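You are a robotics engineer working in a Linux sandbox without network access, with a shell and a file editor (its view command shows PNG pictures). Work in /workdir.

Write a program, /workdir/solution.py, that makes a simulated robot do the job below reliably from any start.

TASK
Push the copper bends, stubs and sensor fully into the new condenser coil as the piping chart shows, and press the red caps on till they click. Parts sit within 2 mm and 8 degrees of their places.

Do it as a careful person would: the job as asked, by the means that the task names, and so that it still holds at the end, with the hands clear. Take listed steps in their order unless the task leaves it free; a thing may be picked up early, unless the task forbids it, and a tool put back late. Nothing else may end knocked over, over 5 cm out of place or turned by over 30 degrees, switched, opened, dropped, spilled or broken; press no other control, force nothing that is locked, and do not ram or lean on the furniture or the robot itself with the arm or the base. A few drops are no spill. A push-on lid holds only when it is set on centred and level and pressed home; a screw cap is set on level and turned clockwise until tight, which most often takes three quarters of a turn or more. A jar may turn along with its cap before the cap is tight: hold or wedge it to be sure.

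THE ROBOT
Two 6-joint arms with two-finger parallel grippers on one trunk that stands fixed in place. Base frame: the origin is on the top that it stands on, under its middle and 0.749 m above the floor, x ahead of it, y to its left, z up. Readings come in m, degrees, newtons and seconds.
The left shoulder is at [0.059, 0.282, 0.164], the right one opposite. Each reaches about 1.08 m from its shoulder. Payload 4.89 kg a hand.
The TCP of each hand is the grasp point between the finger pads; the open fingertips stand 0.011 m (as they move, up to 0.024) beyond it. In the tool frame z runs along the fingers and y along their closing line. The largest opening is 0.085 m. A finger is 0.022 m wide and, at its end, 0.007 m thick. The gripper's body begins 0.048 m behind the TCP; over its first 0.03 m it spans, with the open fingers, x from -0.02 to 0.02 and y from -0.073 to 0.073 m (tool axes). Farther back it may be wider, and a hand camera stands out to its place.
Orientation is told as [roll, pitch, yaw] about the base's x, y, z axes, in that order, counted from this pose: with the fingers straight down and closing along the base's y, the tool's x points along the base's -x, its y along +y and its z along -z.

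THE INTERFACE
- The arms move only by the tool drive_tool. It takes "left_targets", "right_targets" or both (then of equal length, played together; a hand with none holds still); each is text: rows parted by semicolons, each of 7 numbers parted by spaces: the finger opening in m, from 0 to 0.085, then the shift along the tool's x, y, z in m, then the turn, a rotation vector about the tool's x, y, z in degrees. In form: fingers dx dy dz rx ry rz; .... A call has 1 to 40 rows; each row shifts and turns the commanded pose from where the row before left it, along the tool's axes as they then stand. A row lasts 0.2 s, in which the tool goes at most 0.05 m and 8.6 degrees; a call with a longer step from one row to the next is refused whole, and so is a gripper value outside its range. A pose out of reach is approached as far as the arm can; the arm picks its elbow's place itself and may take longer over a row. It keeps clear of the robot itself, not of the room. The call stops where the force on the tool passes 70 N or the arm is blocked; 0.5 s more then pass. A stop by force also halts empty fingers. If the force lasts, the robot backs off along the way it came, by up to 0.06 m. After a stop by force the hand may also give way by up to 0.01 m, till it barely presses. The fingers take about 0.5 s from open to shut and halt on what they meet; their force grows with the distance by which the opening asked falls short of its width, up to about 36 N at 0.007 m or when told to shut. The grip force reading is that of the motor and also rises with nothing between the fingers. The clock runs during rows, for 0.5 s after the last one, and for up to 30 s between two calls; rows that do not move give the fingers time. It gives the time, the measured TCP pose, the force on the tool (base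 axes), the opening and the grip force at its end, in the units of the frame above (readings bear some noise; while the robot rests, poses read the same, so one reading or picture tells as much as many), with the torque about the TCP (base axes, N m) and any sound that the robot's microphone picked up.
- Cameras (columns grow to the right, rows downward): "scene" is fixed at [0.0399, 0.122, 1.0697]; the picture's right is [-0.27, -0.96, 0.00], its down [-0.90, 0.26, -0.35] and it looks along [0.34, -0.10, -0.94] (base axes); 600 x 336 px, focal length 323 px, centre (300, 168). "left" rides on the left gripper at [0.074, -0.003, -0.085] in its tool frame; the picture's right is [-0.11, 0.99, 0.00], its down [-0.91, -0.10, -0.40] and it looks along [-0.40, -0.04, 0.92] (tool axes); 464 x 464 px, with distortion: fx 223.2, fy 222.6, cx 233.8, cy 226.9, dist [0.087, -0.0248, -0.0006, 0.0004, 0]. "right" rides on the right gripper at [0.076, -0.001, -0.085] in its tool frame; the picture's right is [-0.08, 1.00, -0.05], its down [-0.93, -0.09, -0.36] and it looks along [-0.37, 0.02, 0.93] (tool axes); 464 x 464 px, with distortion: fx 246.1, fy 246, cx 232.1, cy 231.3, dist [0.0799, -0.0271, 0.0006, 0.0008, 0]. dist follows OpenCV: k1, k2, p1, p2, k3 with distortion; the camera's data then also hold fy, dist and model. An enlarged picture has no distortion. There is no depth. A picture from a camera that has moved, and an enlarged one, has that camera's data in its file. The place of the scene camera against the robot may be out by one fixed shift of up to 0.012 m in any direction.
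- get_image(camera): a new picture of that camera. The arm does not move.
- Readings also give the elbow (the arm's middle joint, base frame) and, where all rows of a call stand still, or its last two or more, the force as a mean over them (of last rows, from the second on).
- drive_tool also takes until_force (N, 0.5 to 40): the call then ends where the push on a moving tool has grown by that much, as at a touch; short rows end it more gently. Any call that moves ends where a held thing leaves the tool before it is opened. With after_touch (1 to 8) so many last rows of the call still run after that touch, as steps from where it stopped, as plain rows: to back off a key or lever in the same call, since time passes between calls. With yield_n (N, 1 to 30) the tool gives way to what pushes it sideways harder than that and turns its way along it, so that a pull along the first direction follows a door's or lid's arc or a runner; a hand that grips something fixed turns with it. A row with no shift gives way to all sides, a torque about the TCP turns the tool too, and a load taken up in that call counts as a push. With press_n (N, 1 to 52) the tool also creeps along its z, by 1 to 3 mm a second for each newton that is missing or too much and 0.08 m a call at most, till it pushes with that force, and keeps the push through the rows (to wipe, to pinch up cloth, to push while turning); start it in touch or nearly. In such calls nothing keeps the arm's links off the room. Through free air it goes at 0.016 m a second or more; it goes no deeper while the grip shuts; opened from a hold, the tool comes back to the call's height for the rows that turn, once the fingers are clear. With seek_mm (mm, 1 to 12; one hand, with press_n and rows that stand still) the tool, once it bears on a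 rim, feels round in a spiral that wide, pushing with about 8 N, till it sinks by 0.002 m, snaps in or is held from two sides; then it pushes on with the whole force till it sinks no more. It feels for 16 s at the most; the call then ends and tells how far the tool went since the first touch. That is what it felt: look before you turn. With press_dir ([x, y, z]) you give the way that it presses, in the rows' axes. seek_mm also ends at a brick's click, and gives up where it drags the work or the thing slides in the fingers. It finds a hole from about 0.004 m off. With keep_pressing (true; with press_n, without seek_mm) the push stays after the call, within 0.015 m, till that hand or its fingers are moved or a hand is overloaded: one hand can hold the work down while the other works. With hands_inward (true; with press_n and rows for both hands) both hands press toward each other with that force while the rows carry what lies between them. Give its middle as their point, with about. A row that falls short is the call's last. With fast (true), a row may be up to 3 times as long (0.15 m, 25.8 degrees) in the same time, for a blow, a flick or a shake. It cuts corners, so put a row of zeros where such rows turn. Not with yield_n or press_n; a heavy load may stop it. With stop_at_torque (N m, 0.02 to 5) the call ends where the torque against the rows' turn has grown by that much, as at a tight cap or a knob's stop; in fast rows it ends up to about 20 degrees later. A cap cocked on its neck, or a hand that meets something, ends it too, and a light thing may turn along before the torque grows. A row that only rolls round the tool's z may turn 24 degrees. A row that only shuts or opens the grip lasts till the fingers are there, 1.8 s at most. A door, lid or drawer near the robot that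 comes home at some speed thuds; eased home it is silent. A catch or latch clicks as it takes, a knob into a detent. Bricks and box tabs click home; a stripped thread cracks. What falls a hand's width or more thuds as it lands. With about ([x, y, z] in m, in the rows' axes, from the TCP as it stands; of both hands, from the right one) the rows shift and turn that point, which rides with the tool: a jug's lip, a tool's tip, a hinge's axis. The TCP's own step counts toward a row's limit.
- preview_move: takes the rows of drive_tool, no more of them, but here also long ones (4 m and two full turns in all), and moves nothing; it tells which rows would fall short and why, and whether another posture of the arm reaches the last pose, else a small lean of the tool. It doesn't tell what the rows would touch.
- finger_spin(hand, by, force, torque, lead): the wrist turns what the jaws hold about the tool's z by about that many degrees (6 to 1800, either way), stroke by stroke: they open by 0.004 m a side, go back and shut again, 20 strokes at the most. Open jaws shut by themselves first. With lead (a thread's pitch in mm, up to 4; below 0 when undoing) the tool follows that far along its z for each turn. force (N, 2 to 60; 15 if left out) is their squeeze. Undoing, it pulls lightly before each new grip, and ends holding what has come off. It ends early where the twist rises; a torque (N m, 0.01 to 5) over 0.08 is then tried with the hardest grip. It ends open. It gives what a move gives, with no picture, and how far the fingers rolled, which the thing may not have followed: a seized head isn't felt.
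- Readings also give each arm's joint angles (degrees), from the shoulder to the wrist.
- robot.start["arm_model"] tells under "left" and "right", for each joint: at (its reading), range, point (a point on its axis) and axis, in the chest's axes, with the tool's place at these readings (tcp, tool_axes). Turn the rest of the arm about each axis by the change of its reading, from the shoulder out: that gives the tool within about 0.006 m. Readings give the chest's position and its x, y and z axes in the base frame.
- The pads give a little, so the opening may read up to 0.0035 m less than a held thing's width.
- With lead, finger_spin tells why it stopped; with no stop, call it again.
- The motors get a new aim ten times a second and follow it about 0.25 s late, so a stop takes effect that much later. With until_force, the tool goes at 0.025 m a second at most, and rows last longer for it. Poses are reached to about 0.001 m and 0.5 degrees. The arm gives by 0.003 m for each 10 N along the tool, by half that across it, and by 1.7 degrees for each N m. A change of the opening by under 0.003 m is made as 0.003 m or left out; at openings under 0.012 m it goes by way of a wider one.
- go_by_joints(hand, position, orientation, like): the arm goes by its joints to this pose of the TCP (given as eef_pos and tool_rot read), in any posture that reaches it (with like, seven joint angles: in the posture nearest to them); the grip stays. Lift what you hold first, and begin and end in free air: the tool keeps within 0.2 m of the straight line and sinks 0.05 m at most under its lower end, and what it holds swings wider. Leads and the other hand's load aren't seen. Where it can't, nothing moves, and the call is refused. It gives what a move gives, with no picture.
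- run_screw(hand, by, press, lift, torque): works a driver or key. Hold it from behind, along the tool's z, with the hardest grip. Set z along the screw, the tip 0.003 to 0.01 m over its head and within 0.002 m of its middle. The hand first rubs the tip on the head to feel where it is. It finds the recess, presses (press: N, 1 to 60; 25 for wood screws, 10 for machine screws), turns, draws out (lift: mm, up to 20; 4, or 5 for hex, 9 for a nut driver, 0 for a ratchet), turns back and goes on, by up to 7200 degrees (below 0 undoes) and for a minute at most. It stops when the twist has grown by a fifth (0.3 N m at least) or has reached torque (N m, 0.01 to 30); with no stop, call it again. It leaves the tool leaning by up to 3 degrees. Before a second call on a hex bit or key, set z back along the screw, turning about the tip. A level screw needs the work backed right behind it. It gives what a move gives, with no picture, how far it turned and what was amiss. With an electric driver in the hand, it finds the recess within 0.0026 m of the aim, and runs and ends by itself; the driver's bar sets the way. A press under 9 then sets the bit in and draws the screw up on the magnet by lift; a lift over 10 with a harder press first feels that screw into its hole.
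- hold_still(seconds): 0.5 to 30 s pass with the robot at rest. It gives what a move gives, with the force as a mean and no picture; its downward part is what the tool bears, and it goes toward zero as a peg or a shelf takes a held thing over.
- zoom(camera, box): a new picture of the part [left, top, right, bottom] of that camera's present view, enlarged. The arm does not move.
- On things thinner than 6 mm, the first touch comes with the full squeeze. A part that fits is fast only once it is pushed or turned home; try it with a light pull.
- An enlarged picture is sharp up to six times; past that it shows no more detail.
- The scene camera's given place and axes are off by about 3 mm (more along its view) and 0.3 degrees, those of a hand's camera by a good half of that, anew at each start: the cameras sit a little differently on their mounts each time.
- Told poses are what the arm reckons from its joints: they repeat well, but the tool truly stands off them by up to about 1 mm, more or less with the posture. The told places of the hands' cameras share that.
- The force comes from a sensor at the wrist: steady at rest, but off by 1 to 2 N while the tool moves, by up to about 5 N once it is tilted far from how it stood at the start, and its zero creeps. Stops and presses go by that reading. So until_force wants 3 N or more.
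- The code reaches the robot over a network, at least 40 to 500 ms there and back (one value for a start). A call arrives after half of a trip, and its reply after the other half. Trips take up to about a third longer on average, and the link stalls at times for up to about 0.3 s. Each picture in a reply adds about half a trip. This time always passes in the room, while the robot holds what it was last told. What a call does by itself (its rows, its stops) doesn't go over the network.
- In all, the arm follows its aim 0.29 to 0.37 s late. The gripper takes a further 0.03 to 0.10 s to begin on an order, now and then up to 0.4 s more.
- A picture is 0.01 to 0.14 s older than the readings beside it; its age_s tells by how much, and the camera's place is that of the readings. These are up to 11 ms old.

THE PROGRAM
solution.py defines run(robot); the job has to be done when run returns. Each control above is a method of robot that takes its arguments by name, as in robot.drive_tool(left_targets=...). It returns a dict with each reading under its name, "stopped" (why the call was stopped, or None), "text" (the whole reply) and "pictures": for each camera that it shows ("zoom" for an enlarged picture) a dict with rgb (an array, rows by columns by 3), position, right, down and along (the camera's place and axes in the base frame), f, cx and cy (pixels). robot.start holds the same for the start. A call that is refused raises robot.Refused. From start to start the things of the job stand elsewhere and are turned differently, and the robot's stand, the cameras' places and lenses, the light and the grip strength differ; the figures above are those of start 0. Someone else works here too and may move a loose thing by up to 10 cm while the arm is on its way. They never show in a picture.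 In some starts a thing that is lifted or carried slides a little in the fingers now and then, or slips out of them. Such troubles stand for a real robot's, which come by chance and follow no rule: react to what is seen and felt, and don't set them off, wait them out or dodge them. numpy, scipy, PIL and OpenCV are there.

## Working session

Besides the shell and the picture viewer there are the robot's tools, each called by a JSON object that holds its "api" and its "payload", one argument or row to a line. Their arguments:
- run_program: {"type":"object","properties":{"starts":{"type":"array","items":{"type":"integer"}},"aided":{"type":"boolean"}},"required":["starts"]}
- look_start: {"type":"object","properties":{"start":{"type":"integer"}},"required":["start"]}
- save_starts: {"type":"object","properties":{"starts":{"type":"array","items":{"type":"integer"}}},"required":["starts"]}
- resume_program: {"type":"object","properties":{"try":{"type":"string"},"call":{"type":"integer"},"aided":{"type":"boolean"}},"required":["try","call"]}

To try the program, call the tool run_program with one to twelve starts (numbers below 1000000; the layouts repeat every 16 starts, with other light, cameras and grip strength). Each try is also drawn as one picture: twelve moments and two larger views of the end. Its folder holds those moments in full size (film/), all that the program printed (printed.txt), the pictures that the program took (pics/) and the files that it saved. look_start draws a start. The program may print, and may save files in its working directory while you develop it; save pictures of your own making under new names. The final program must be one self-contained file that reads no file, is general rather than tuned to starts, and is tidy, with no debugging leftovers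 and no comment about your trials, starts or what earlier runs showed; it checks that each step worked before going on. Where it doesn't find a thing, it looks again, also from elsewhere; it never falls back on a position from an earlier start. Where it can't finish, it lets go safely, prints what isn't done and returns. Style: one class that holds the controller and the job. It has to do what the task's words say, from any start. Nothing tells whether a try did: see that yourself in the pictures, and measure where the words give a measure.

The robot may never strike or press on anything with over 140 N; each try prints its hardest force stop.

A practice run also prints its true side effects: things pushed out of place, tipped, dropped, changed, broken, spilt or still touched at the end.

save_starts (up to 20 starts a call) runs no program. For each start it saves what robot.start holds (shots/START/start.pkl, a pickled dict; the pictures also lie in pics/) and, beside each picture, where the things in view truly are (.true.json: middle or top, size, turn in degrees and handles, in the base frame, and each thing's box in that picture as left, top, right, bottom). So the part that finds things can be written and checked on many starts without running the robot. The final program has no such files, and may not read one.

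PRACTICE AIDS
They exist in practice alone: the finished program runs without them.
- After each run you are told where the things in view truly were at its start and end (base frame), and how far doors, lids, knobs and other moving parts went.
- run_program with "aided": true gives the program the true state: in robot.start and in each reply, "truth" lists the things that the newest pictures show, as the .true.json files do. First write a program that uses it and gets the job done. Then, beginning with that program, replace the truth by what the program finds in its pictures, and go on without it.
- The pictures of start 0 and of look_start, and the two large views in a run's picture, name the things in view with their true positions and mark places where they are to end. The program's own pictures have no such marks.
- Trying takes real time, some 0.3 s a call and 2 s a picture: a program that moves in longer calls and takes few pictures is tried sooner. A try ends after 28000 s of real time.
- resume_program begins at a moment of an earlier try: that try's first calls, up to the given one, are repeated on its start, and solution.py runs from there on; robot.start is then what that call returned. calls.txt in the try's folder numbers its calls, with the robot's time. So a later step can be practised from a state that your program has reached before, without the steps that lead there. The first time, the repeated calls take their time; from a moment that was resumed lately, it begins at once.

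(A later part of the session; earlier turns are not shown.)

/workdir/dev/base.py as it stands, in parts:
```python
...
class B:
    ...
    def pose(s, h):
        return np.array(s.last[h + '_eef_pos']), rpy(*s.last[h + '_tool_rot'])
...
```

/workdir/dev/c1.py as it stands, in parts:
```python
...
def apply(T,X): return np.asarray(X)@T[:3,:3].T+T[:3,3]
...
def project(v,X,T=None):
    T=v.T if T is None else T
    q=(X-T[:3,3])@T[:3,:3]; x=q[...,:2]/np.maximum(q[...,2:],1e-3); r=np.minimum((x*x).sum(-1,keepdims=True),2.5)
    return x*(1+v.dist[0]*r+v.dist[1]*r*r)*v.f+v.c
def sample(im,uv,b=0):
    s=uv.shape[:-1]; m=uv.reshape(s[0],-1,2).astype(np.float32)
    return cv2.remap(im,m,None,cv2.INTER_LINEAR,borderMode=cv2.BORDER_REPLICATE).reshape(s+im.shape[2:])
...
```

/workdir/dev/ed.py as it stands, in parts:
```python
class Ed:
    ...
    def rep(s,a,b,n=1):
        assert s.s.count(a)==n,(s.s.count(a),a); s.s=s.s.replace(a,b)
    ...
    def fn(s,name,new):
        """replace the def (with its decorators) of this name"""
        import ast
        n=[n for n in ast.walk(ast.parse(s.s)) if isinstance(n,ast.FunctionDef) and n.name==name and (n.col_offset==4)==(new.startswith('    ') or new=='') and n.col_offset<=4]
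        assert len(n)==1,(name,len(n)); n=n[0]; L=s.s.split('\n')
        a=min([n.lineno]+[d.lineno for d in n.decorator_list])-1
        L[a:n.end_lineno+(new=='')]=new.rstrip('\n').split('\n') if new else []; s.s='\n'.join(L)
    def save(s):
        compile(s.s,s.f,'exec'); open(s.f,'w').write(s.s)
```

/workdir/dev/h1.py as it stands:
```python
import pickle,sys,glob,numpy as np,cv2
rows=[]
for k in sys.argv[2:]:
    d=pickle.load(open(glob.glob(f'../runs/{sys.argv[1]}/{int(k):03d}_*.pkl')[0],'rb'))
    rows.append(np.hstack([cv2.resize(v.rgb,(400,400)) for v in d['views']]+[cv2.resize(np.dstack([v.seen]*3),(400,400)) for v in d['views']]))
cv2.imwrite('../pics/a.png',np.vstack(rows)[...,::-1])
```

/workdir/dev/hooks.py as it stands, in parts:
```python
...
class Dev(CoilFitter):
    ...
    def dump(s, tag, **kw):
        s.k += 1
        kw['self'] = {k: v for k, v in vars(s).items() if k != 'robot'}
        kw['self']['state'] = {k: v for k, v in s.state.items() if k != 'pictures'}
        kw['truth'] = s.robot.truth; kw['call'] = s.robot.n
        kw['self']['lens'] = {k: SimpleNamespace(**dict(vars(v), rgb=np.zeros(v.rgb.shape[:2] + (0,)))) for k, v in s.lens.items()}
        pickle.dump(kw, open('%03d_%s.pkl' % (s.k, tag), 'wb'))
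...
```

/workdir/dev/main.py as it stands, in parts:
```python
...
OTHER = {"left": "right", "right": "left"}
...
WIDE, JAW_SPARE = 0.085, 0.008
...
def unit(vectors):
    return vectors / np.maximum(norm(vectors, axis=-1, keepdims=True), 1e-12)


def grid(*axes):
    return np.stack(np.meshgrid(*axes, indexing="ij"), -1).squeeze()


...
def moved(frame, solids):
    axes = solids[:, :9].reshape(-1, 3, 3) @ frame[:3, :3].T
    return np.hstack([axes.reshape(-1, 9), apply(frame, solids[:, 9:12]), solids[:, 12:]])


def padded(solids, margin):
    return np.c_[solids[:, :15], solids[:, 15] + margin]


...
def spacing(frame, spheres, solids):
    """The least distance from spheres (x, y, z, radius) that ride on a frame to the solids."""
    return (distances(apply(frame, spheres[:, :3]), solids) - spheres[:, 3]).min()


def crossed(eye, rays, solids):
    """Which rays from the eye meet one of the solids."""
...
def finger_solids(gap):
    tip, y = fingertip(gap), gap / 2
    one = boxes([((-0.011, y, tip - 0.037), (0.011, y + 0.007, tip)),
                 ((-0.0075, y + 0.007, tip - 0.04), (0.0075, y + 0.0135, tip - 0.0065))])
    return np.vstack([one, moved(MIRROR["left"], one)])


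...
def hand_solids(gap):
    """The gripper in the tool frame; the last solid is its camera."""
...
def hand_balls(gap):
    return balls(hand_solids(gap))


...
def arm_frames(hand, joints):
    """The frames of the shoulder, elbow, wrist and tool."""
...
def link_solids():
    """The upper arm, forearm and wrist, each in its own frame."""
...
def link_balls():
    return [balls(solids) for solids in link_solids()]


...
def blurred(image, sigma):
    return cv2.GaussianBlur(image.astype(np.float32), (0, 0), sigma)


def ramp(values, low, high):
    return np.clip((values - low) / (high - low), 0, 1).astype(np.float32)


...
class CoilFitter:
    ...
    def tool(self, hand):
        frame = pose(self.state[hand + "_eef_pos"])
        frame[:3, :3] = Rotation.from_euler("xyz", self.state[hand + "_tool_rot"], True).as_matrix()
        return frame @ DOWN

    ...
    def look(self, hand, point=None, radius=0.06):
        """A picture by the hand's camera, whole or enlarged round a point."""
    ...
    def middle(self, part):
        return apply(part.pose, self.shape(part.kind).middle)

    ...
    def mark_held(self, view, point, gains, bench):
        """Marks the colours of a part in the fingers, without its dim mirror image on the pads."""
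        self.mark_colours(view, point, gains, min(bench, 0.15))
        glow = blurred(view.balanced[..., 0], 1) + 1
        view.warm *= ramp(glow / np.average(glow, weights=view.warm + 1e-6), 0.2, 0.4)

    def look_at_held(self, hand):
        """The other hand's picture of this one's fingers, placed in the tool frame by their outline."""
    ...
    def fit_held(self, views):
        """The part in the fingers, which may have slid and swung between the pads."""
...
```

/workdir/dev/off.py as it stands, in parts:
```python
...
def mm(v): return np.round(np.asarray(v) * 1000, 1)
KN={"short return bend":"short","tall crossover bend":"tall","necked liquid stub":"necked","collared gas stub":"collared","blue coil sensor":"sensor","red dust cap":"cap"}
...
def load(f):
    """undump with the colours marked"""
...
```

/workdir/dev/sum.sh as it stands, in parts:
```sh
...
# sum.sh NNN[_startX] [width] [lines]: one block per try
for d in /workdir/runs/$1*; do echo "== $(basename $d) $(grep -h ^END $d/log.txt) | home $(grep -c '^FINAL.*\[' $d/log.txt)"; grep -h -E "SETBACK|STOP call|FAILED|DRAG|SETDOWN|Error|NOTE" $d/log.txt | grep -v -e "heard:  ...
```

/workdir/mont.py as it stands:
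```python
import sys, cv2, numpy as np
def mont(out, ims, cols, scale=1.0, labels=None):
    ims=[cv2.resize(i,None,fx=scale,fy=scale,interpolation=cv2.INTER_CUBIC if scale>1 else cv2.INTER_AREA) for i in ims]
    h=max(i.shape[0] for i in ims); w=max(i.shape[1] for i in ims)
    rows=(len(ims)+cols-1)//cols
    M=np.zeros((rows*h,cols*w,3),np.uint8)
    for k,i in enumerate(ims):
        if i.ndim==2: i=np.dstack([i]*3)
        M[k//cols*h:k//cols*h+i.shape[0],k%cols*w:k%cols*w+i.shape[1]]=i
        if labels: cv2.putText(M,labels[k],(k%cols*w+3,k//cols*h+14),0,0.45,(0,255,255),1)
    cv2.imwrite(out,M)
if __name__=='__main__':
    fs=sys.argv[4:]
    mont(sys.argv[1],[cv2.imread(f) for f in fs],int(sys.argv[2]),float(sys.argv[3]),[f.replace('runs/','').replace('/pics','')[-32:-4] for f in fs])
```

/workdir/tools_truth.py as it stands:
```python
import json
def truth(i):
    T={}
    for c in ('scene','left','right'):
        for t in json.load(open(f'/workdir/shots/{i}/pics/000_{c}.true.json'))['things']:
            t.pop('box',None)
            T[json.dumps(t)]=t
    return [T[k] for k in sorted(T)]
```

```bash
cd /workdir/dev; cat ed.py | head -40; python3 - <<'E'
from ed import Ed
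e=Ed()
e.fn('look_at_held','''    def look_at_held(self, hand):
        """The other hand's picture of this one's fingers, with its camera given in the tool frame."""
        point = np.array([0, 0, 0.03])
        view = self.look(OTHER[hand], apply(self.tool(hand), point))
        view.camera = inv(self.tool(hand)) @ self.coil[hand] @ inv(self.coil[OTHER[hand]]) @ view.camera
        self.mark_held(view, point, *self.tone[OTHER[hand], "zoom"])
        self.align_on_fingers(view, self.state[hand + "_opening"])
        return view

    @staticmethod
    def align_on_fingers(view, gap):
        """Shifts the camera till the fingers lie where it is darker than beside them, and masks them."""
        eye, cells = view.camera[:3, 3], grid(np.arange(-25, 105), np.arange(-170, 170)) * 0.0003
        plane = cells @ np.array([[0, 0, 1], unit(np.cross(eye, [0, 0, 1]))])
        fingers = crossed(eye, plane - eye, padded(finger_solids(gap), -0.0004)).astype(np.float32)
        grey = 1 - np.maximum(view.warm, view.blue)
        light, weights = (sample(image, project(view, plane)) for image in (view.light, grey))
        beside = np.where(cv2.dilate(fingers, np.ones((1, 65))) > fingers, light, np.nan)
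        wall = np.repeat([np.nanmedian(side) for side in np.hsplit(beside[:70], 2)], 170)
        votes = (2 * ramp(wall - light, 0.05, 0.2) - 1) * weights
        score = cv2.matchTemplate(votes, fingers[:, 32:-32], cv2.TM_CCORR)
        view.camera = pose(plane[0, 32] - plane[0, blurred(score, 1.5).argmax()]) @ view.camera
        view.seen = 1 - ramp(wall.max() - view.light, *SEEN) * grey
''')
e.rep('STILL = (0','SEEN = (0.3, 0.5)\nSTILL = (0')
e.save()
E
cat > h8.py <<'E'
from off import *
from multiprocessing import Pool
def one(f):
    out={}
    for tag in sys.argv[1:]:
        try: c,d=load(f)
        except Exception: return f,None
        if tag!='old':
            M.SEEN=eval(tag)
            for v in d['views']: c.align_on_fingers(v,c.state[c.worker+'_opening'])
        try: r=c.fit_held(d['views'])
        except Exception as e: return f,None
        p=apply(c.tool(c.worker),c.middle(r))
        L=[t for t in d['truth'] if t['name'] in KN]; t=min(L,key=lambda t:norm(t['centre']-p),default=None)
        if not t or norm(t['centre']-p)>.025: return f,None
        out[tag]=(r.quality,p-t['centre'],c.worker,r.kind,(c.middle(r)-c.middle(c.held)))
    return f[8:-9],out
if __name__=='__main__':
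    fs=sorted(f for f in glob.glob('../runs/*/*_held.pkl') if int(f[8:11])>=16)
    R={f:o for f,o in Pool(2).imap(one,fs,4) if o}
    pickle.dump(R,open('h8.pk','wb'))
    for tag in sys.argv[1:]:
        F=list(R); E=np.array([R[f][tag][1] for f in F])*1000; Q=np.array([R[f][tag][0] for f in F]); G={}
        for i,f in enumerate(F): G.setdefault((f.split('/')[0],R[f][tag][2]),[]).append(i)
        D=E.copy()
        for ix in G.values(): D[ix]-=np.median(E[ix],0)
        n=norm(D[:,:2],axis=1)
        print(tag,len(F),'q med %.3f p5 %.2f min %.2f'%(np.median(Q),np.percentile(Q,5),Q.min()),'rms',D.std(0).round(3),'abs med %.2f'%np.median(norm(E[:,:2],axis=1)),[(n>t).sum() for t in (1,1.5,2)],[(F[i],R[F[i]][tag][3]) for i in np.flatnonzero((n>1.5)|(Q<.6))][:8])
        print('   111',E[-18:].mean(0),E[-18:].std(0),Q[-18:].min())
E
time python3 h8.py old .3,.5 .2,.35 .1,.25
```

```text
class Ed:
    def __init__(s,f='/workdir/dev/main.py'): s.f=f; s.s=open(f).read()
    def rep(s,a,b,n=1):
        assert s.s.count(a)==n,(s.s.count(a),a); s.s=s.s.replace(a,b)
    def span(s,a,b,new):
        assert s.s.count(a)==1,(s.s.count(a),a); i=s.s.index(a); j=s.s.index(b,i+len(a)); s.s=s.s[:i]+new+s.s[j:]
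    def fn(s,name,new):
        """replace the def (with its decorators) of this name"""
        import ast
        n=[n for n in ast.walk(ast.parse(s.s)) if isinstance(n,ast.FunctionDef) and n.name==name and (n.col_offset==4)==(new.startswith('    ') or new=='') and n.col_offset<=4]
        assert len(n)==1,(name,len(n)); n=n[0]; L=s.s.split('\n')
        a=min([n.lineno]+[d.lineno for d in n.decorator_list])-1
        L[a:n.end_lineno+(new=='')]=new.rstrip('\n').split('\n') if new else []; s.s='\n'.join(L)
    def save(s):
        compile(s.s,s.f,'exec'); open(s.f,'w').write(s.s)
old 676 q med 0.916 p5 0.79 min 0.49 rms [0.426 1.506 0.44 ] abs med 0.73 [np.int64(78), np.int64(21), np.int64(10)] [('016_start19/038', 'short'), ('016_start19/060', 'necked'), ('016_start24/082', 'collared'), ('017_start32/018', 'short'), ('017_start32/028', 'tall'), ('017_start32/030', 'necked'), ('017_start32/038', 'necked'), ('017_start38/030', 'collared')]
   111 [-10.4212  -3.9727  -0.2064] [1.024  7.2162 0.3163] 0.49188630409774897
.3,.5 676 q med 0.916 p5 0.76 min 0.40 rms [0.985 1.633 0.444] abs med 0.53 [np.int64(28), np.int64(12), np.int64(10)] [('021_start68/032', 'short'), ('032_start111/017', 'short'), ('032_start111/018', 'short'), ('032_start111/022', 'short'), ('032_start111/023', 'short'), ('032_start111/024', 'short'), ('032_start111/026', 'short'), ('032_start111/029', 'short')]
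   111 [-11.1164  -5.3698  -0.319 ] [5.6633 8.8307 0.5728] 0.40319794652814245
.2,.35 676 q med 0.922 p5 0.79 min 0.38 rms [0.988 1.635 0.439] abs med 0.53 [np.int64(28), np.int64(12), np.int64(10)] [('021_start68/032', 'short'), ('032_start111/017', 'short'), ('032_start111/018', 'short'), ('032_start111/022', 'short'), ('032_start111/023', 'short'), ('032_start111/024', 'short'), ('032_start111/026', 'short'), ('032_start111/029', 'short')]
   111 [-11.1387  -5.3616  -0.3116] [5.6892 8.8385 0.5961] 0.37905859096867023
.1,.25 676 q med 0.919 p5 0.80 min 0.38 rms [1.156 1.327 0.431] abs med 0.53 [np.int64(35), np.int64(19), np.int64(18)] [('021_start68/032', 'short'), ('032_start111/017', 'short'), ('032_start111/018', 'short'), ('032_start111/022', 'short'), ('032_start111/023', 'short'), ('032_start111/024', 'short'), ('032_start111/026', 'short'), ('032_start111/029', 'short')]
   111 [-8.436  -2.9604 -0.3156] [6.1719 7.7747 0.5991] 0.3754003295279161
real	4m5.358s
user	7m56.783s
sys	0m6.853s
```

```bash
cd /workdir/dev; cat > h9.py <<'E'
from off import *
R=pickle.load(open('h8.pk','rb')); R={f:o for f,o in R.items() if '111' not in f}
for tag in next(iter(R.values())):
    F=list(R); E=np.array([R[f][tag][1] for f in F])*1000; Q=np.array([R[f][tag][0] for f in F]); G={}
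    for i,f in enumerate(F): G.setdefault((f.split('/')[0],R[f][tag][2]),[]).append(i)
    D=E.copy()
    for ix in G.values(): D[ix]-=np.median(E[ix],0)
    n=norm(D[:,:2],axis=1)
    print(tag,len(F),'q med %.3f p5 %.2f min %.2f'%(np.median(Q),np.percentile(Q,5),Q.min()),'rms',D.std(0).round(3),[int((n>t).sum()) for t in (1,1.5,2)],[(F[i],R[F[i]][tag][3],E[i].round(1),round(float(Q[i]),2)) for i in np.flatnonzero((n>1.3)|(Q<.6))][:5])
E
python3 h9.py; python3 h1.py 021_start68 32
```

```text
old 654 q med 0.916 p5 0.79 min 0.64 rms [0.391 0.542 0.444] [71, 15, 4] [('016_start19/033', 'short', array([-0. , -0.1,  1.3]), 0.79), ('016_start19/038', 'short', array([2.7, 0.7, 1.3]), 0.87), ('016_start19/060', 'necked', array([0.9, 2.5, 1. ]), 0.84), ('016_start21/036', 'tall', array([-0. , -1. , -1.5]), 0.93), ('016_start21/073', 'necked', array([ 1. , -1.2, -0.3]), 0.86)]
.3,.5 654 q med 0.917 p5 0.80 min 0.64 rms [0.343 0.35  0.44 ] [14, 1, 0] [('017_start45/022', 'short', array([ 1.4, -0.7,  0.2]), 0.85), ('021_start68/032', 'short', array([-1.7,  0.3, -0.3]), 0.8)]
.2,.35 654 q med 0.923 p5 0.81 min 0.68 rms [0.343 0.354 0.435] [14, 1, 0] [('017_start45/022', 'short', array([ 1.4, -0.7,  0.1]), 0.83), ('021_start68/032', 'short', array([-1.6,  0.3, -0.3]), 0.84)]
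.1,.25 654 q med 0.919 p5 0.81 min 0.68 rms [0.355 0.368 0.426] [17, 1, 0] [('017_start35/064', 'sensor', array([-0.9,  0.9,  1. ]), 0.82), ('021_start68/032', 'short', array([-1.6,  0.3, -0.3]), 0.86)]
```

View /workdir/pics/a.png

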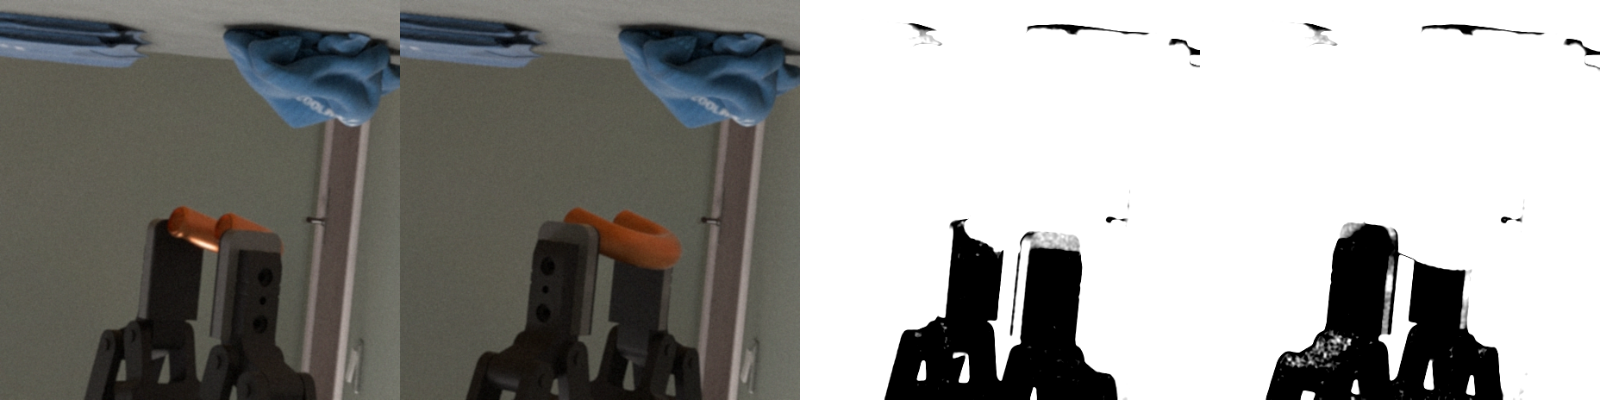

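```bash
cd /workdir/dev; python3 - <<'E'
from ed import Ed
e=Ed()
e.rep('SEEN = (0.3, 0.5)\n','')
e.rep('*SEEN)','0.2, 0.35)')
e.save()
E
cp main.py main_v14.py; cd ..; cat dev/main_v13.py dev/hooks.py > solution.py; echo "MAXT=4600; MAXSET=60" >> solution.py
```

```text
(no output)
```

{"api": "run_program", "payload": {
  "starts": [111],
  "aided": true
}}

```text
start 111: the program ran to its end; ended at 4621 s after 1929 calls; force stops 1, the hardest at 70 N; side effects: none; picture: runs/033_start111/film.png
truly, at the start (base frame, m): short return bend middle [0.2, 0.138, 0.017], turned 37.0 degrees; short return bend middle [0.459, 0.201, 0.017], turned -145.0 degrees; short return bend middle [0.206, 0.429, 0.017], turned 19.0 degrees; short return bend middle [0.495, 0.267, 0.017], turned -148.0 degrees; short return bend middle [0.308, -0.419, 0.017], turned 37.0 degrees; short return bend middle [0.249, -0.324, 0.017], turned -29.0 degrees; short return bend middle [0.373, -0.423, 0.017], turned 155.0 degrees; short return bend middle [0.564, -0.359, 0.017], turned -179.0 degrees; tall crossover bend middle [0.346, 0.32, 0.033], turned -84.0 degrees; necked liquid stub middle [0.229, 0.211, 0.02], turned 156.0 degrees; collared gas stub middle [0.208, 0.277, 0.023], turned 172.0 degrees; tall crossover bend middle [0.414, -0.286, 0.033], turned -84.0 degrees; necked liquid stub middle [0.445, -0.382, 0.02], turned -38.0 degrees; collared gas stub middle [0.459, -0.037, 0.023], turned -59.0 degrees; blue coil sensor middle [0.491, 0.128, 0.019], turned 26.0 degrees; red dust cap middle [0.252, 0.03, 0.006], turned 109.0 degrees
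truly, at the end (base frame, m): short return bend middle [0.327, 0.09, 0.104], turned -24.0 degrees; short return bend middle [0.339, -0.019, 0.104], turned -144.0 degrees; short return bend middle [0.316, 0.184, 0.104], turned -24.0 degrees; short return bend middle [0.307, 0.144, 0.104], turned 96.0 degrees; short return bend middle [0.209, -0.121, 0.017], turned 30.0 degrees; short return bend middle [0.368, -0.164, 0.1], turned 159.0 degrees; short return bend middle [0.345, -0.064, 0.104], turned -24.0 degrees; short return bend middle [0.332, 0.044, 0.104], turned -144.0 degrees; tall crossover bend middle [0.327, 0.09, 0.112], turned 66.0 degrees; necked liquid stub middle [0.348, 0.022, 0.107], turned 123.0 degrees; collared gas stub middle [0.337, -0.121, 0.11], turned 167.0 degrees; tall crossover bend middle [0.35, -0.052, 0.108], turned 68.0 degrees; necked liquid stub middle [0.183, 0.116, 0.004], turned 0.0 degrees; collared gas stub middle [0.334, 0.146, 0.11], turned 11.0 degrees; blue coil sensor middle [0.491, 0.128, 0.019], turned 26.0 degrees; red dust cap middle [0.252, 0.03, 0.006], turned 109.0 degrees
CRASH
```

```bash
cd /workdir; cp dev/main.py solution.py; diff dev/main.py dev/main_v14.py && echo same; grep -h -E "SETBACK|STOP call|DRAG|Error" runs/033_start111/log.txt | sed -e "s/'handle', 'handle', //" -e "s/  */ /g" -e "s/'//g" | cut -c1-200 | head -80
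```

```text
same
 STOP call 151 stopped in row 4 (left hand): the held thing left the tool; the commanded pose is now the measured one
SETBACK the short bend has slipped call 151 t 312.6 [measure_held, measure_held, travel, go, follow, <genexpr>, drive, check_grip]
SETBACK no short bend is felt at front 12-back 12 call 238 t 496.9 [press_home, press_home]
SETBACK the short bend is not seen well in the fingers call 315 t 666.1 [measure_held, measure_held]
 STOP call 486 stopped in row 8 (right hand): the held thing left the tool; the commanded pose is now the measured one
SETBACK the short bend has slipped call 486 t 990.7 [insert, insert, travel, go, follow, <genexpr>, drive, check_grip]
SETBACK the short bend is not seen well in the fingers call 563 t 1149.4 [measure_held, measure_held]
SETBACK no short bend is felt at front 12-back 12 call 904 t 2053.8 [press_home, press_home]
SETBACK the short bend is not seen well in the fingers call 992 t 2326.0 [measure_held, measure_held]
SETBACK no short bend is felt at front 12-back 12 call 1036 t 2431.9 [press_home, press_home]
SETBACK what looked like a cap is none on a closer look call 1177 t 2765.2 [examine]
SETBACK what looked like a necked stub is none on a closer look call 1184 t 2791.8 [examine]
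SETBACK the necked stub is gone on a closer look call 1191 t 2819.6 [examine]
SETBACK what looked like a necked stub is none on a closer look call 1258 t 2978.2 [examine]
SETBACK what looked like a collared stub is none on a closer look call 1266 t 3007.4 [examine]
SETBACK what looked like a cap is none on a closer look call 1273 t 3035.4 [examine]
SETBACK no tall bend is felt at front 10-back 8 call 1363 t 3264.9 [press_home, press_home]
SETBACK what looked like a tall bend is none on a closer look call 1477 t 3502.3 [examine]
SETBACK what looked like a cap is none on a closer look call 1484 t 3527.6 [examine]
SETBACK what looked like a necked stub is none on a closer look call 1491 t 3552.5 [examine]
SETBACK no necked stub is felt at back 6 call 1563 t 3745.5 [press_home, press_home]
 STOP call 1608 stopped in row 3 (right hand): it sank and bears again, or is held from two sides; the commanded pose is now the measured one
 STOP call 1619 stopped in row 3 (right hand): it sank and bears again, or is held from two sides; the commanded pose is now the measured one
 STOP call 1630 stopped in row 3 (right hand): it sank and bears again, or is held from two sides; the commanded pose is now the measured one
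 STOP call 1675 stopped in row 3 (right hand): it sank and bears again, or is held from two sides; the commanded pose is now the measured one
 STOP call 1712 stopped in row 3 (right hand): it sank and bears again, or is held from two sides; the commanded pose is now the measured one
 STOP call 1723 stopped in row 3 (right hand): it sank and bears again, or is held from two sides; the commanded pose is now the measured one
 STOP call 1749 stopped in row 3 (right hand): the force on the tool passed its limit at 70 N (the readings are from after the stop); the commanded pose is now the measured one
 STOP call 1760 stopped in row 3 (right hand): it sank and bears again, or is held from two sides; the commanded pose is now the measured one
 STOP call 1794 stopped in row 3 (right hand): it sank and bears again, or is held from two sides; the commanded pose is now the measured one
 STOP call 1813 stopped in row 3 (right hand): it sank and bears again, or is held from two sides; the commanded pose is now the measured one
 if s.nset > MAXSET or s.state[t] > MAXT: raise KeyError(abort)
KeyError: abort
```

```bash
cd /workdir; ls runs/031_start111/pics 2>/dev/null | wc -l; python3 - <<'E'
L=[l.split() for l in open('runs/031_start111/calls.txt') if l[0].isdigit()]
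s=''.join({'drive_tool':'.','zoom':'z','get_image':'G'}.get(l[3],'?') for l in L)
for i in range(0,len(s),100): print(i+1,L[i][1],s[i:i+100])
E
tail -3 runs/031_start111/calls.txt
```

```text
1318
1 2.3 ...G..G.z.zG.zG.z.z.z..............z.zG.zG.z.z.z.........G.G.G.G.G.G.G..G.G.G.G.G.G.z.z..z.....z.z..
101 209.9 .............z.z..z....z.z...............z.z..z....z.z..............z.z..z....z.z................z.z
201 413.8 ..z......z.z....z.z....z.z............G.G.G.G.G.G.G.G.G.G.G.G.z.z..z.....z.z....z.z....z.z.........z
301 624.0 .z..z....z.z......z.z..z....z.z....z.z....z.z.........z.z..z....z.z....z.z....z.z........G.G.G.G.G.G
401 822.6 .G.G.G.G.G.G.z.z..z.....z.z....z.z....z.z.........z.z...z....z.z....z.z....z.z.........z.z..z....z.z
501 1035.1 ....z.z....z.z.........z.z..z....z.z....z.z....z.z.........z.z..z....z.z....z.z....z.z.........z.z..
601 1223.1 z....z.z....z.z....z.z.........z.z..z.......G.G.G.G.G.G.G.G.G.G.G.G.z.z..z.....z.z...............z..
701 1426.8 z.z..z......z.z............G.G.G.G.G.G.G.G.G.G.G.G.z.z.z..z.....z.z......z.z.z..z....z.z.......z.z..
801 1699.4 .z.....z.z........z.z.....z.z..........z.z...z......z.z.................G.G.G.G.G.G.G.G.G.G.G.G.G.G.
901 1911.0 G.G.G.G.G.G.G.G.G.G.z.z.z.z.z.z.z.z.z.z.z.z.z.z.z.z.z.z.z.z.z.z..z.....z.z.......................z.z
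1001 2167.5 .z..z.z.z..z.z.z..z.z.z...G.G.G.G.G.G..G.G.G.G.G.G.z.z.z..z.....z.z.....z.z.....z.z.............z.z.
1101 2439.3 .z....z.z......z.z.....z.z........G.G.G.G.G.G.G.G.G.G.G.G.z.z..z.....z.z................z.z.z..z....
1201 2684.8 ..z.z......z.z.z..z.......G.G.G.G.G.G.G.G.G.G.G.G.z.z.z..z.....z.z......z...z..z...z......z.z.......
1301 2950.1 ..........z.z..z....z.z................z.z..z....z.z...............z.z..z....z.z................z.z.
1401 3159.7 .z......z.z........z.z......z.z..z....z.z.....z.z.......z.z...z.....z.z.....z.z......z.z..z....z.z..
1501 3422.0 ...z.z......z.z.z....G.G.G.G.G.G.G.G.G.G.G.G.z.z.z.............................................G.G.G
1601 3611.5 .G.G....G.G.G.G.G.z.z..z.z.z.z.z..z.z.z..................G.G.G.G.G....G.G.G.G.G.z.z.........z.z..z..
1701 3819.6 ..........z.z..z.......z.z.........................................z.z.z..z......z.z......z..z..z...
1801 4121.3 ...z.z.................z.z..z......z.z.....z.z.......z.z...z.....z.z.....z.z......z.z..z....z.z.....
1901 4368.2 z.z......z.z.z....G.G.G.G.G.G.G.G.G.G.G.G.z.z.z..z.z.z..G.G.G.G.G.G.G.G.G.G.G.G.z.z.z.z.z.z.z.......
2001 4605.9 ...............G.G.G.G.G.G.G.G.G.G.G.z.z.z.z.z...z.z..z.....z.z.............G.G.G.G.G.G.G.G.G.G.G.G.
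2101 4815.6 z.z..z.....z.z...........G.G.G.G.G.G.G.G.G.G.G.G.z.z.z.G.G.G.G.G.G.G.G.G.G.G.G.z.z.z.G.G.G.G.G.G.G.G
2201 5038.5 .G.G.G.G.z.z.z.z.z..z.z.z..z.z.z..z.z.z..G.G.G.G.G.G.G.G.G.G.G.G..
2264 5214.6 s get_image
2265 5220.3 s drive_tool
2266 5223.3 s drive_tool
```

```bash
cd /workdir; sed -n 1544,1600p runs/031_start111/calls.txt | awk '{printf "%s:%s ", $1,$2}'; echo; ls runs/031_start111/pics | sed -n 800,812p; cat > solution.py <<'E'
def run(robot):
    print(robot.start["text"][:1500])
E
```

```text
1544:3513.1 1545:3525.0 1546:3525.4 1547:3527.8 1548:3528.2 1549:3536.2 1550:3536.6 1551:3538.8 1552:3540.0 1553:3541.2 1554:3542.4 1555:3543.7 1556:3545.0 1557:3546.2 1558:3547.4 1559:3548.7 1560:3549.9 1561:3551.6 1562:3552.8 1563:3554.1 1564:3557.1 1565:3558.6 1566:3560.0 1567:3561.2 1568:3562.4 1569:3563.6 1570:3564.8 1571:3566.5 1572:3567.8 1573:3569.0 1574:3572.1 1575:3575.1 1576:3576.8 1577:3578.0 1578:3579.2 1579:3580.4 1580:3581.8 1581:3583.0 1582:3584.2 1583:3585.5 1584:3586.8 1585:3588.0 1586:3589.3 1587:3590.5 1588:3591.9 1589:3593.2 1590:3594.4 1591:3595.6 1592:3598.3 1593:3599.5 1594:3600.7 1595:3603.4 1596:3603.8 1597:3606.2 1598:3606.6 1599:3608.8 1600:3609.2 
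2254_left.png
2256_left.json
2256_left.png
2258_left.json
2258_left.png
2260_left.json
2260_left.png
2262_left.json
2262_left.png
2264_left.json
2264_left.png
2266_zoom.json
2266_zoom.png
```

{"api": "resume_program", "payload": {
  "try": "031_start111",
  "call": 1556
}}

```text
start 111: the program ran to its end; ended at 3545 s after 0 calls; force stops 0; side effects: none; picture: runs/034_start111/film.png
truly, at the start (base frame, m): short return bend middle [0.2, 0.138, 0.017], turned 37.0 degrees; short return bend middle [0.459, 0.201, 0.017], turned -145.0 degrees; short return bend middle [0.206, 0.429, 0.017], turned 19.0 degrees; short return bend middle [0.495, 0.267, 0.017], turned -148.0 degrees; short return bend middle [0.308, -0.419, 0.017], turned 37.0 degrees; short return bend middle [0.249, -0.324, 0.017], turned -29.0 degrees; short return bend middle [0.373, -0.423, 0.017], turned 155.0 degrees; short return bend middle [0.564, -0.359, 0.017], turned -179.0 degrees; tall crossover bend middle [0.346, 0.32, 0.033], turned -84.0 degrees; necked liquid stub middle [0.229, 0.211, 0.02], turned 156.0 degrees; collared gas stub middle [0.208, 0.277, 0.023], turned 172.0 degrees; tall crossover bend middle [0.414, -0.286, 0.033], turned -84.0 degrees; necked liquid stub middle [0.445, -0.382, 0.02], turned -38.0 degrees; collared gas stub middle [0.459, -0.037, 0.023], turned -59.0 degrees; blue coil sensor middle [0.491, 0.128, 0.019], turned 26.0 degrees; red dust cap middle [0.252, 0.03, 0.006], turned 109.0 degrees
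truly, at the end (base frame, m): short return bend middle [0.332, 0.044, 0.104], turned 36.0 degrees; short return bend middle [0.327, 0.09, 0.104], turned 156.0 degrees; short return bend middle [0.316, 0.184, 0.104], turned -24.0 degrees; short return bend middle [0.307, 0.143, 0.104], turned 96.0 degrees; short return bend middle [0.366, -0.163, 0.113], turned -22.0 degrees; short return bend middle [0.419, -0.268, 0.02], turned -12.0 degrees; tall crossover bend middle [0.327, 0.091, 0.112], turned 66.0 degrees; collared gas stub middle [0.334, 0.146, 0.11], turned 134.0 degrees; tall crossover bend middle [0.344, -0.065, 0.112], turned 66.0 degrees; necked liquid stub middle [0.228, -0.157, 0.02], turned -31.0 degrees; collared gas stub middle [0.337, -0.121, 0.11], turned -50.0 degrees; blue coil sensor middle [0.491, 0.128, 0.019], turned 26.0 degrees; red dust cap middle [0.252, 0.03, 0.006], turned 109.0 degrees; red dust cap middle [0.436, 0.011, 0.006], turned -62.0 degrees; black test plug middle [0.358, 0.503, 0.004], turned 137.0 degrees; yellow test plug middle [0.187, 0.597, 0.004], turned 149.0 degrees
t: 3545.0
left_eef_pos: [0.2922, 0.5137, 0.141]
left_tool_rot: [0.1, -0.1, 83.5]
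left_wrist_force: [3.2, -0.8, -0.7]
left_torque: [0.1, 0.46, 0.0]
left_opening: 0.0853
left_grip_force: 0.0
left_joint angles: [-54.2, -38.2, 0.0, 145.3, 107.1, 90.2, 29.3]
left_elbow: [-0.088, 0.2032, 0.498]
left hand out of reach, approached as far as the arm can: row 1 (row 1: the arm would meet the other arm; short by 0.02 m and 6.0 degrees)
right_eef_pos: [0.1424, 0.0625, 0.15]
right_tool_rot: [0.1, 0.1, 59.8]
right_wrist_force: [-1.0, -1.1, -1.1]
right_torque: [0.15, -0.11, -0.01]
right_opening: 0.0853
right_grip_force: 0.2
right_joint angles: [64.4, 4.2, 0.0, 115.7, 119.8, 89.9, 4.5]
right_elbow: [0.0671, -0.3889, 0.588]
left joints allow a turn about the tool's z of: [200.0, 0.0]
chest position: [-0.0002, -0.0, 0.1641]
chest axes: [[1.0, 0.0, 0.0], [0.0, 1.0, 0.0], [0.0, 0.0, 1.0]]
```

```bash
cd /workdir/dev; cp main.py ../solution.py; python3 - <<'E'
from off import *
J={'left':[-54.2,-38.2,145.3,107.1,90.2,29.3],'right':[64.4,4.2,115.7,119.8,89.9,4.5]}
F={h:arm_frames(h,J[h]) for h in J}
print([mm(F[h][3][:3,3]) for h in J])
def parts(h): return [moved(f,l) for f,l in zip(F[h],link_solids())]+[moved(F[h][3],hand_solids(WIDE))]
for i,b in enumerate(link_balls()+[hand_balls(WIDE)]):
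    print(i,[float(mm(spacing(F['left'][i],b,s))) for s in parts('right')])
E
cat sim.py | head -120
```

```text
[array([291.9, 513.9, 140.7]), array([142.1,  62.4, 150.3])]
0 [325.8, 168.8, 38.6, 32.2]
1 [417.4, 328.6, 185.3, 183.0]
2 [694.8, 394.6, 257.9, 261.8]
3 [770.6, 464.3, 346.8, 304.9]
"""kinematic Monte-Carlo of the planner: sim.py first last [slip probability]"""
from off import *
import traceback
from multiprocessing import Pool
LAY=pickle.load(open('/workdir/dev/lay.pkl','rb')); PLANS=[o['plan'] for o in LAY.values() if o['plan']]
PS=float(sys.argv[3]) if len(sys.argv)>3 else 0
class Refused(Exception): pass
class Bot:
    Refused=Refused
    def __init__(s,seed):
        s.start=pickle.load(open(f'/workdir/shots/{seed%56}/start.pkl','rb')); s.st=dict(s.start); s.floor=-1; s.width=0; s.slip=None; s.t=0; s.n=0
    def drive_tool(s,left_targets=None,right_targets=None,until_force=None,**kw):
        h='left' if left_targets else 'right'; stop=None; c=s.c; s.n+=1
        for r in (left_targets or right_targets).split(';'):
            r=[float(x) for x in r.split()]; assert norm(r[1:4])<=.05 and norm(r[4:])<=8.6
            s.cmd[h]=s.cmd[h]@pose(r[1:4],r[4:]); s.t+=.2
            if until_force and s.cmd[h][2,3]<s.floor: s.cmd[h][2,3]=s.floor; stop='touch'; break
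            if s.slip and s.t>s.slip and c.held: s.slip=None; s.width=0; c.drop(); s.st[c.worker+'_opening']=0; stop='the held thing left the tool'; break
        T=s.cmd[h].copy(); f=max(s.floor-T[2,3],0)/.00037; T[2,3]=max(T[2,3],s.floor); s.t+=.7
        q=joints_for(h,T)
        if q is None: c.log.append('UNREACHABLE '+str([f.name for f in traceback.extract_stack()][-7:-1])); q=np.delete(s.st[h+'_joint angles'],2)
        s.st=dict(s.st,**{h+'_eef_pos':T[:3,3],h+'_tool_rot':Rotation.from_matrix((T@DOWN)[:3,:3]).as_euler('xyz',True),h+'_joint angles':np.insert(q,2,0),h+'_opening':max(r[0],s.width if h==c.worker else 0),h+'_wrist_force':[0,0,f],'stopped':stop,'t':s.t})
        return s.st
class Sim(CoilFitter):
    def __init__(s,seed):
        b=Bot(seed); super().__init__(b); b.c=s; b.cmd={h:s.tool(h) for h in SIDE}; s.log=[]; s.rng=r=np.random.default_rng(seed); s.downs=0; s.drops=0
        L=LAY[seed%16]; W=L['work']; s.sc=float(os.environ.get('SC',L['scale']))
        s.W=W if seed<16 else pose((r.uniform(.28,.37),r.choice([r.uniform(-.16,.03),r.uniform(-.3,.05)]),r.uniform(-.012,0)),(0,0,r.uniform(-7,7)))
        s.C=L['chart'] if seed<16 and L['chart'] is not None else s.W@pose((r.uniform(.18,.205),r.uniform(-.08,.08),0),(0,0,r.uniform(-4,4)))@pose(turn=(0,30,0))
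        if 'Z' in os.environ: dz=float(os.environ['Z'])-s.W[2,3]; s.W=raised(s.W,dz); s.C=raised(s.C,dz)
        s.plan=PLANS[seed%len(PLANS)]; s.L=L; s.W0=W; s.seed=seed
    def populate(s):
        s.T=[]; need=['short']*8+['tall','necked','collared','cap']*2+['sensor']
        for k,p,yaw,tilt,ft in s.L['parts']:
            if k not in need: continue
            w=apply(inv(s.W0),p); z=ft[0]-s.W0[2,3]; z=.008 if abs(w[0]-.016)<.1 and .24<abs(w[1])<.372 or abs(w[0])<.05 and abs(w[1])<.2 else 0
            st=np.eye(4) if tilt<45 else s.stances(k)[-24]
            F=s.W@inv(s.W0)@pose((*p[:2],s.W0[2,3]+z),(0,0,yaw))@st
            if s.seed<16 or distances(apply(F,s.shape(k).skin[::5]),s.screens()).min()>.012 and norm(abs(F[:2,3])-[.06,.42])>.135 and F[0,3]>.11: s.T.append(SimpleNamespace(kind=k,pose=F)); need.remove(k)
        for k in need:
            while 1:
                F=s.W@pose((s.rng.uniform(-.15,.2),s.rng.uniform(-.42,.42),0),(0,0,s.rng.uniform(0,360)))
                if s.free(k,F)>.03: break
            s.T.append(SimpleNamespace(kind=k,pose=F))
    def free(s,k,F):
        P=s.parts; s.parts=s.T; o=s.obstacles(); s.parts=P
        return distances(apply(F,s.shape(k).skin[::5]),o).min()
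    def drop(s):
        k=s.held.kind; p=s.robot.cmd[s.worker][:3,3]; r=s.rng; s.drops+=1; w=apply(inv(s.W),p)
        if abs(w[0])<.04 and abs(w[1])<.2: s.log.append('over coil')
        for i in range(10000):
            st=s.stances(k)[-24] if k!='cap' else [s.stances(k)[-24],np.eye(4),pose((0,0,.017*s.scale),(180,0,0))][r.integers(3)]
            F=pose((*(p[:2]+r.normal(0,.02+i*1e-4,2)),s.W[2,3]),(0,0,r.uniform(0,360)))@st; w=apply(inv(s.W)@F,s.shape(k).middle)
            if abs(w[0]-.016)<.1 and .245<abs(w[1])<.367: F=raised(F,.0181)
            if s.free(k,F)>0: break
        s.T.append(SimpleNamespace(kind=k,pose=F))
    def look(s,hand,point=None,radius=0): return SimpleNamespace(camera=s.tool(hand)@s.mount[hand])
    def look_down(s,hand,point,radius=None): return s.look(hand)
    def look_at_held(s,hand): return None
    def spot_coil(s,v): return np.r_[s.W[:3,3]+[0,0,RIM_HEIGHT*s.sc],turn_of(s.W)[2],s.sc]
    def fit_coil(s,views,coil,rim=None):
        if rim and len(views)<6: s.log.append(f'calib views {len(views)}')
        return coil,np.eye(4)
    def calibrate(s,h,coil):
        s.robot.floor=coil[2]+fingertip(0)
        try: return super().calibrate(h,coil)
        finally: s.robot.floor=-1
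    def locate_chart(s,v): return moved(s.C,boxes(CHART)),None
    def decode_chart(s,f): return s.plan
    def read_chart(s): super().read_chart(); s.populate()
    def find_parts(s,views):
        if len(views)<12: s.log.append(f'survey views {len(views)}')
        return [SimpleNamespace(kind=t.kind,pose=t.pose,quality=.8,examined=False,blocked=False) for t in s.T]
    def fit_resting(s,point,views):
        t=min(s.T,key=lambda t:norm(s.middle(t)-point)); return SimpleNamespace(kind=t.kind,pose=s.noisy(t.kind,t.pose,.0003,1),quality=.9)
    def noisy(s,k,F,a,b): m=s.shape(k).middle; return F@pose(m)@pose(s.rng.normal(0,a,3),s.rng.normal(0,b,3))@pose(-m)
    def tone_of(s,v): return .1
    def fit_held(s,v): return SimpleNamespace(kind=s.held.kind,pose=s.noisy(s.held.kind,s.held.pose,.0004,1),quality=.9)
    def refine(s,k,f,*a): return f
    def edges(s,*a): return [[]]
    def pick(s,part,grip):
        s.robot.width=grip.width; s.picking=part; super().pick(part,grip)
    def set_gap(s,h,gap):
        if gap==0 and s.robot.width and not s.held:
            s.T.remove(min(s.T,key=lambda t:norm(s.middle(t)-s.middle(s.picking)))) if 0 else None
            t=min(s.T,key=lambda t:norm(s.middle(t)-s.middle(s.picking))); s.T=[x for x in s.T if x is not t]
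            s.robot.slip=s.robot.t+1.5+s.rng.uniform(0,8) if s.rng.random()<PS else None
        super().set_gap(h,gap)
    def let_go(s,*a): s.robot.width=0; s.robot.slip=None; super().let_go(*a)
    def floored(s,z,f,*a):
        s.robot.floor=z
        try: return f(*a)
        finally: s.robot.floor=-1
    def insert(s,p): return s.floored(p.tool[2,3],super().insert,p)
    def travel(s,*a):
        z=s.robot.floor; s.robot.floor=-1; super().travel(*a); s.robot.floor=z
    def set_down(s,r): s.downs+=1; k=s.held.kind; s.floored(r.tool[2,3],super().set_down,r); s.T.append(SimpleNamespace(kind=k,pose=r.pose))
    def press_home(s,h,slot): s.clicks+=slot.kind=='cap'; s.floored(s.seat(h,slot)[2,3]+HEIGHT[slot.kind]*s.scale+fingertip(0),super().press_home,h,slot)
    def plan_grip(s,part):
        t=time.process_time()
        r=super().plan_grip(part)
        if r is None: s.why(part); return None
        t=time.process_time()-t; ro=s.room(r,s.obstacles(but=part))
        if t>15: s.log.append(f'slow {part.kind} {t:.0f}s')
        if ro<.002 and s.seed<16: s.log.append(f'tight {part.kind} {mm(ro)}')
        return r
    def plan_drag(s,part):
        r=super().plan_drag(part); t=min(s.T,key=lambda t:norm(s.middle(t)-s.middle(part))); t.pose=pose(r[2])@t.pose; s.log.append('drag'); s.robot.floor=r[1][2,3]; return r
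    def drag(s,part): s.floored(-1,super().drag,part)
    def why(s,part):
        so=s.obstacles(but=part); G=s.grips(part.kind,part.pose); R=np.array([s.room(g,so) for g in G])
        m=f'  grips {len(G)} with room {(R>=.001).sum()} best {mm(R.max()) if len(R) else None} near '+str([(p.kind,np.round(mm((s.middle(p)-s.middle(part))[:2])).tolist()) for p in s.parts if 0<norm(s.middle(p)-s.middle(part))<.07])
        if m not in s.log: s.log.append(m)
        pickle.dump(({k:v for k,v in vars(s).items() if k!='robot'},part),open(f'/tmp/why{s.seed}_{part.kind}.pkl','wb'))
    def attempt(s,step,*a):
        try: step(*a); return True
        except RuntimeError as e:
            if not s.held: s.robot.width=0
            w=''
            if a and hasattr(a[0],'pose'): F=inv(s.W)@a[0].pose; w=f'{np.round(mm(apply(F,s.shape(a[0].kind).middle)))} z{np.round(F[:3,2],1)} base{np.round(mm(s.middle(a[0])[:2]))}'
```

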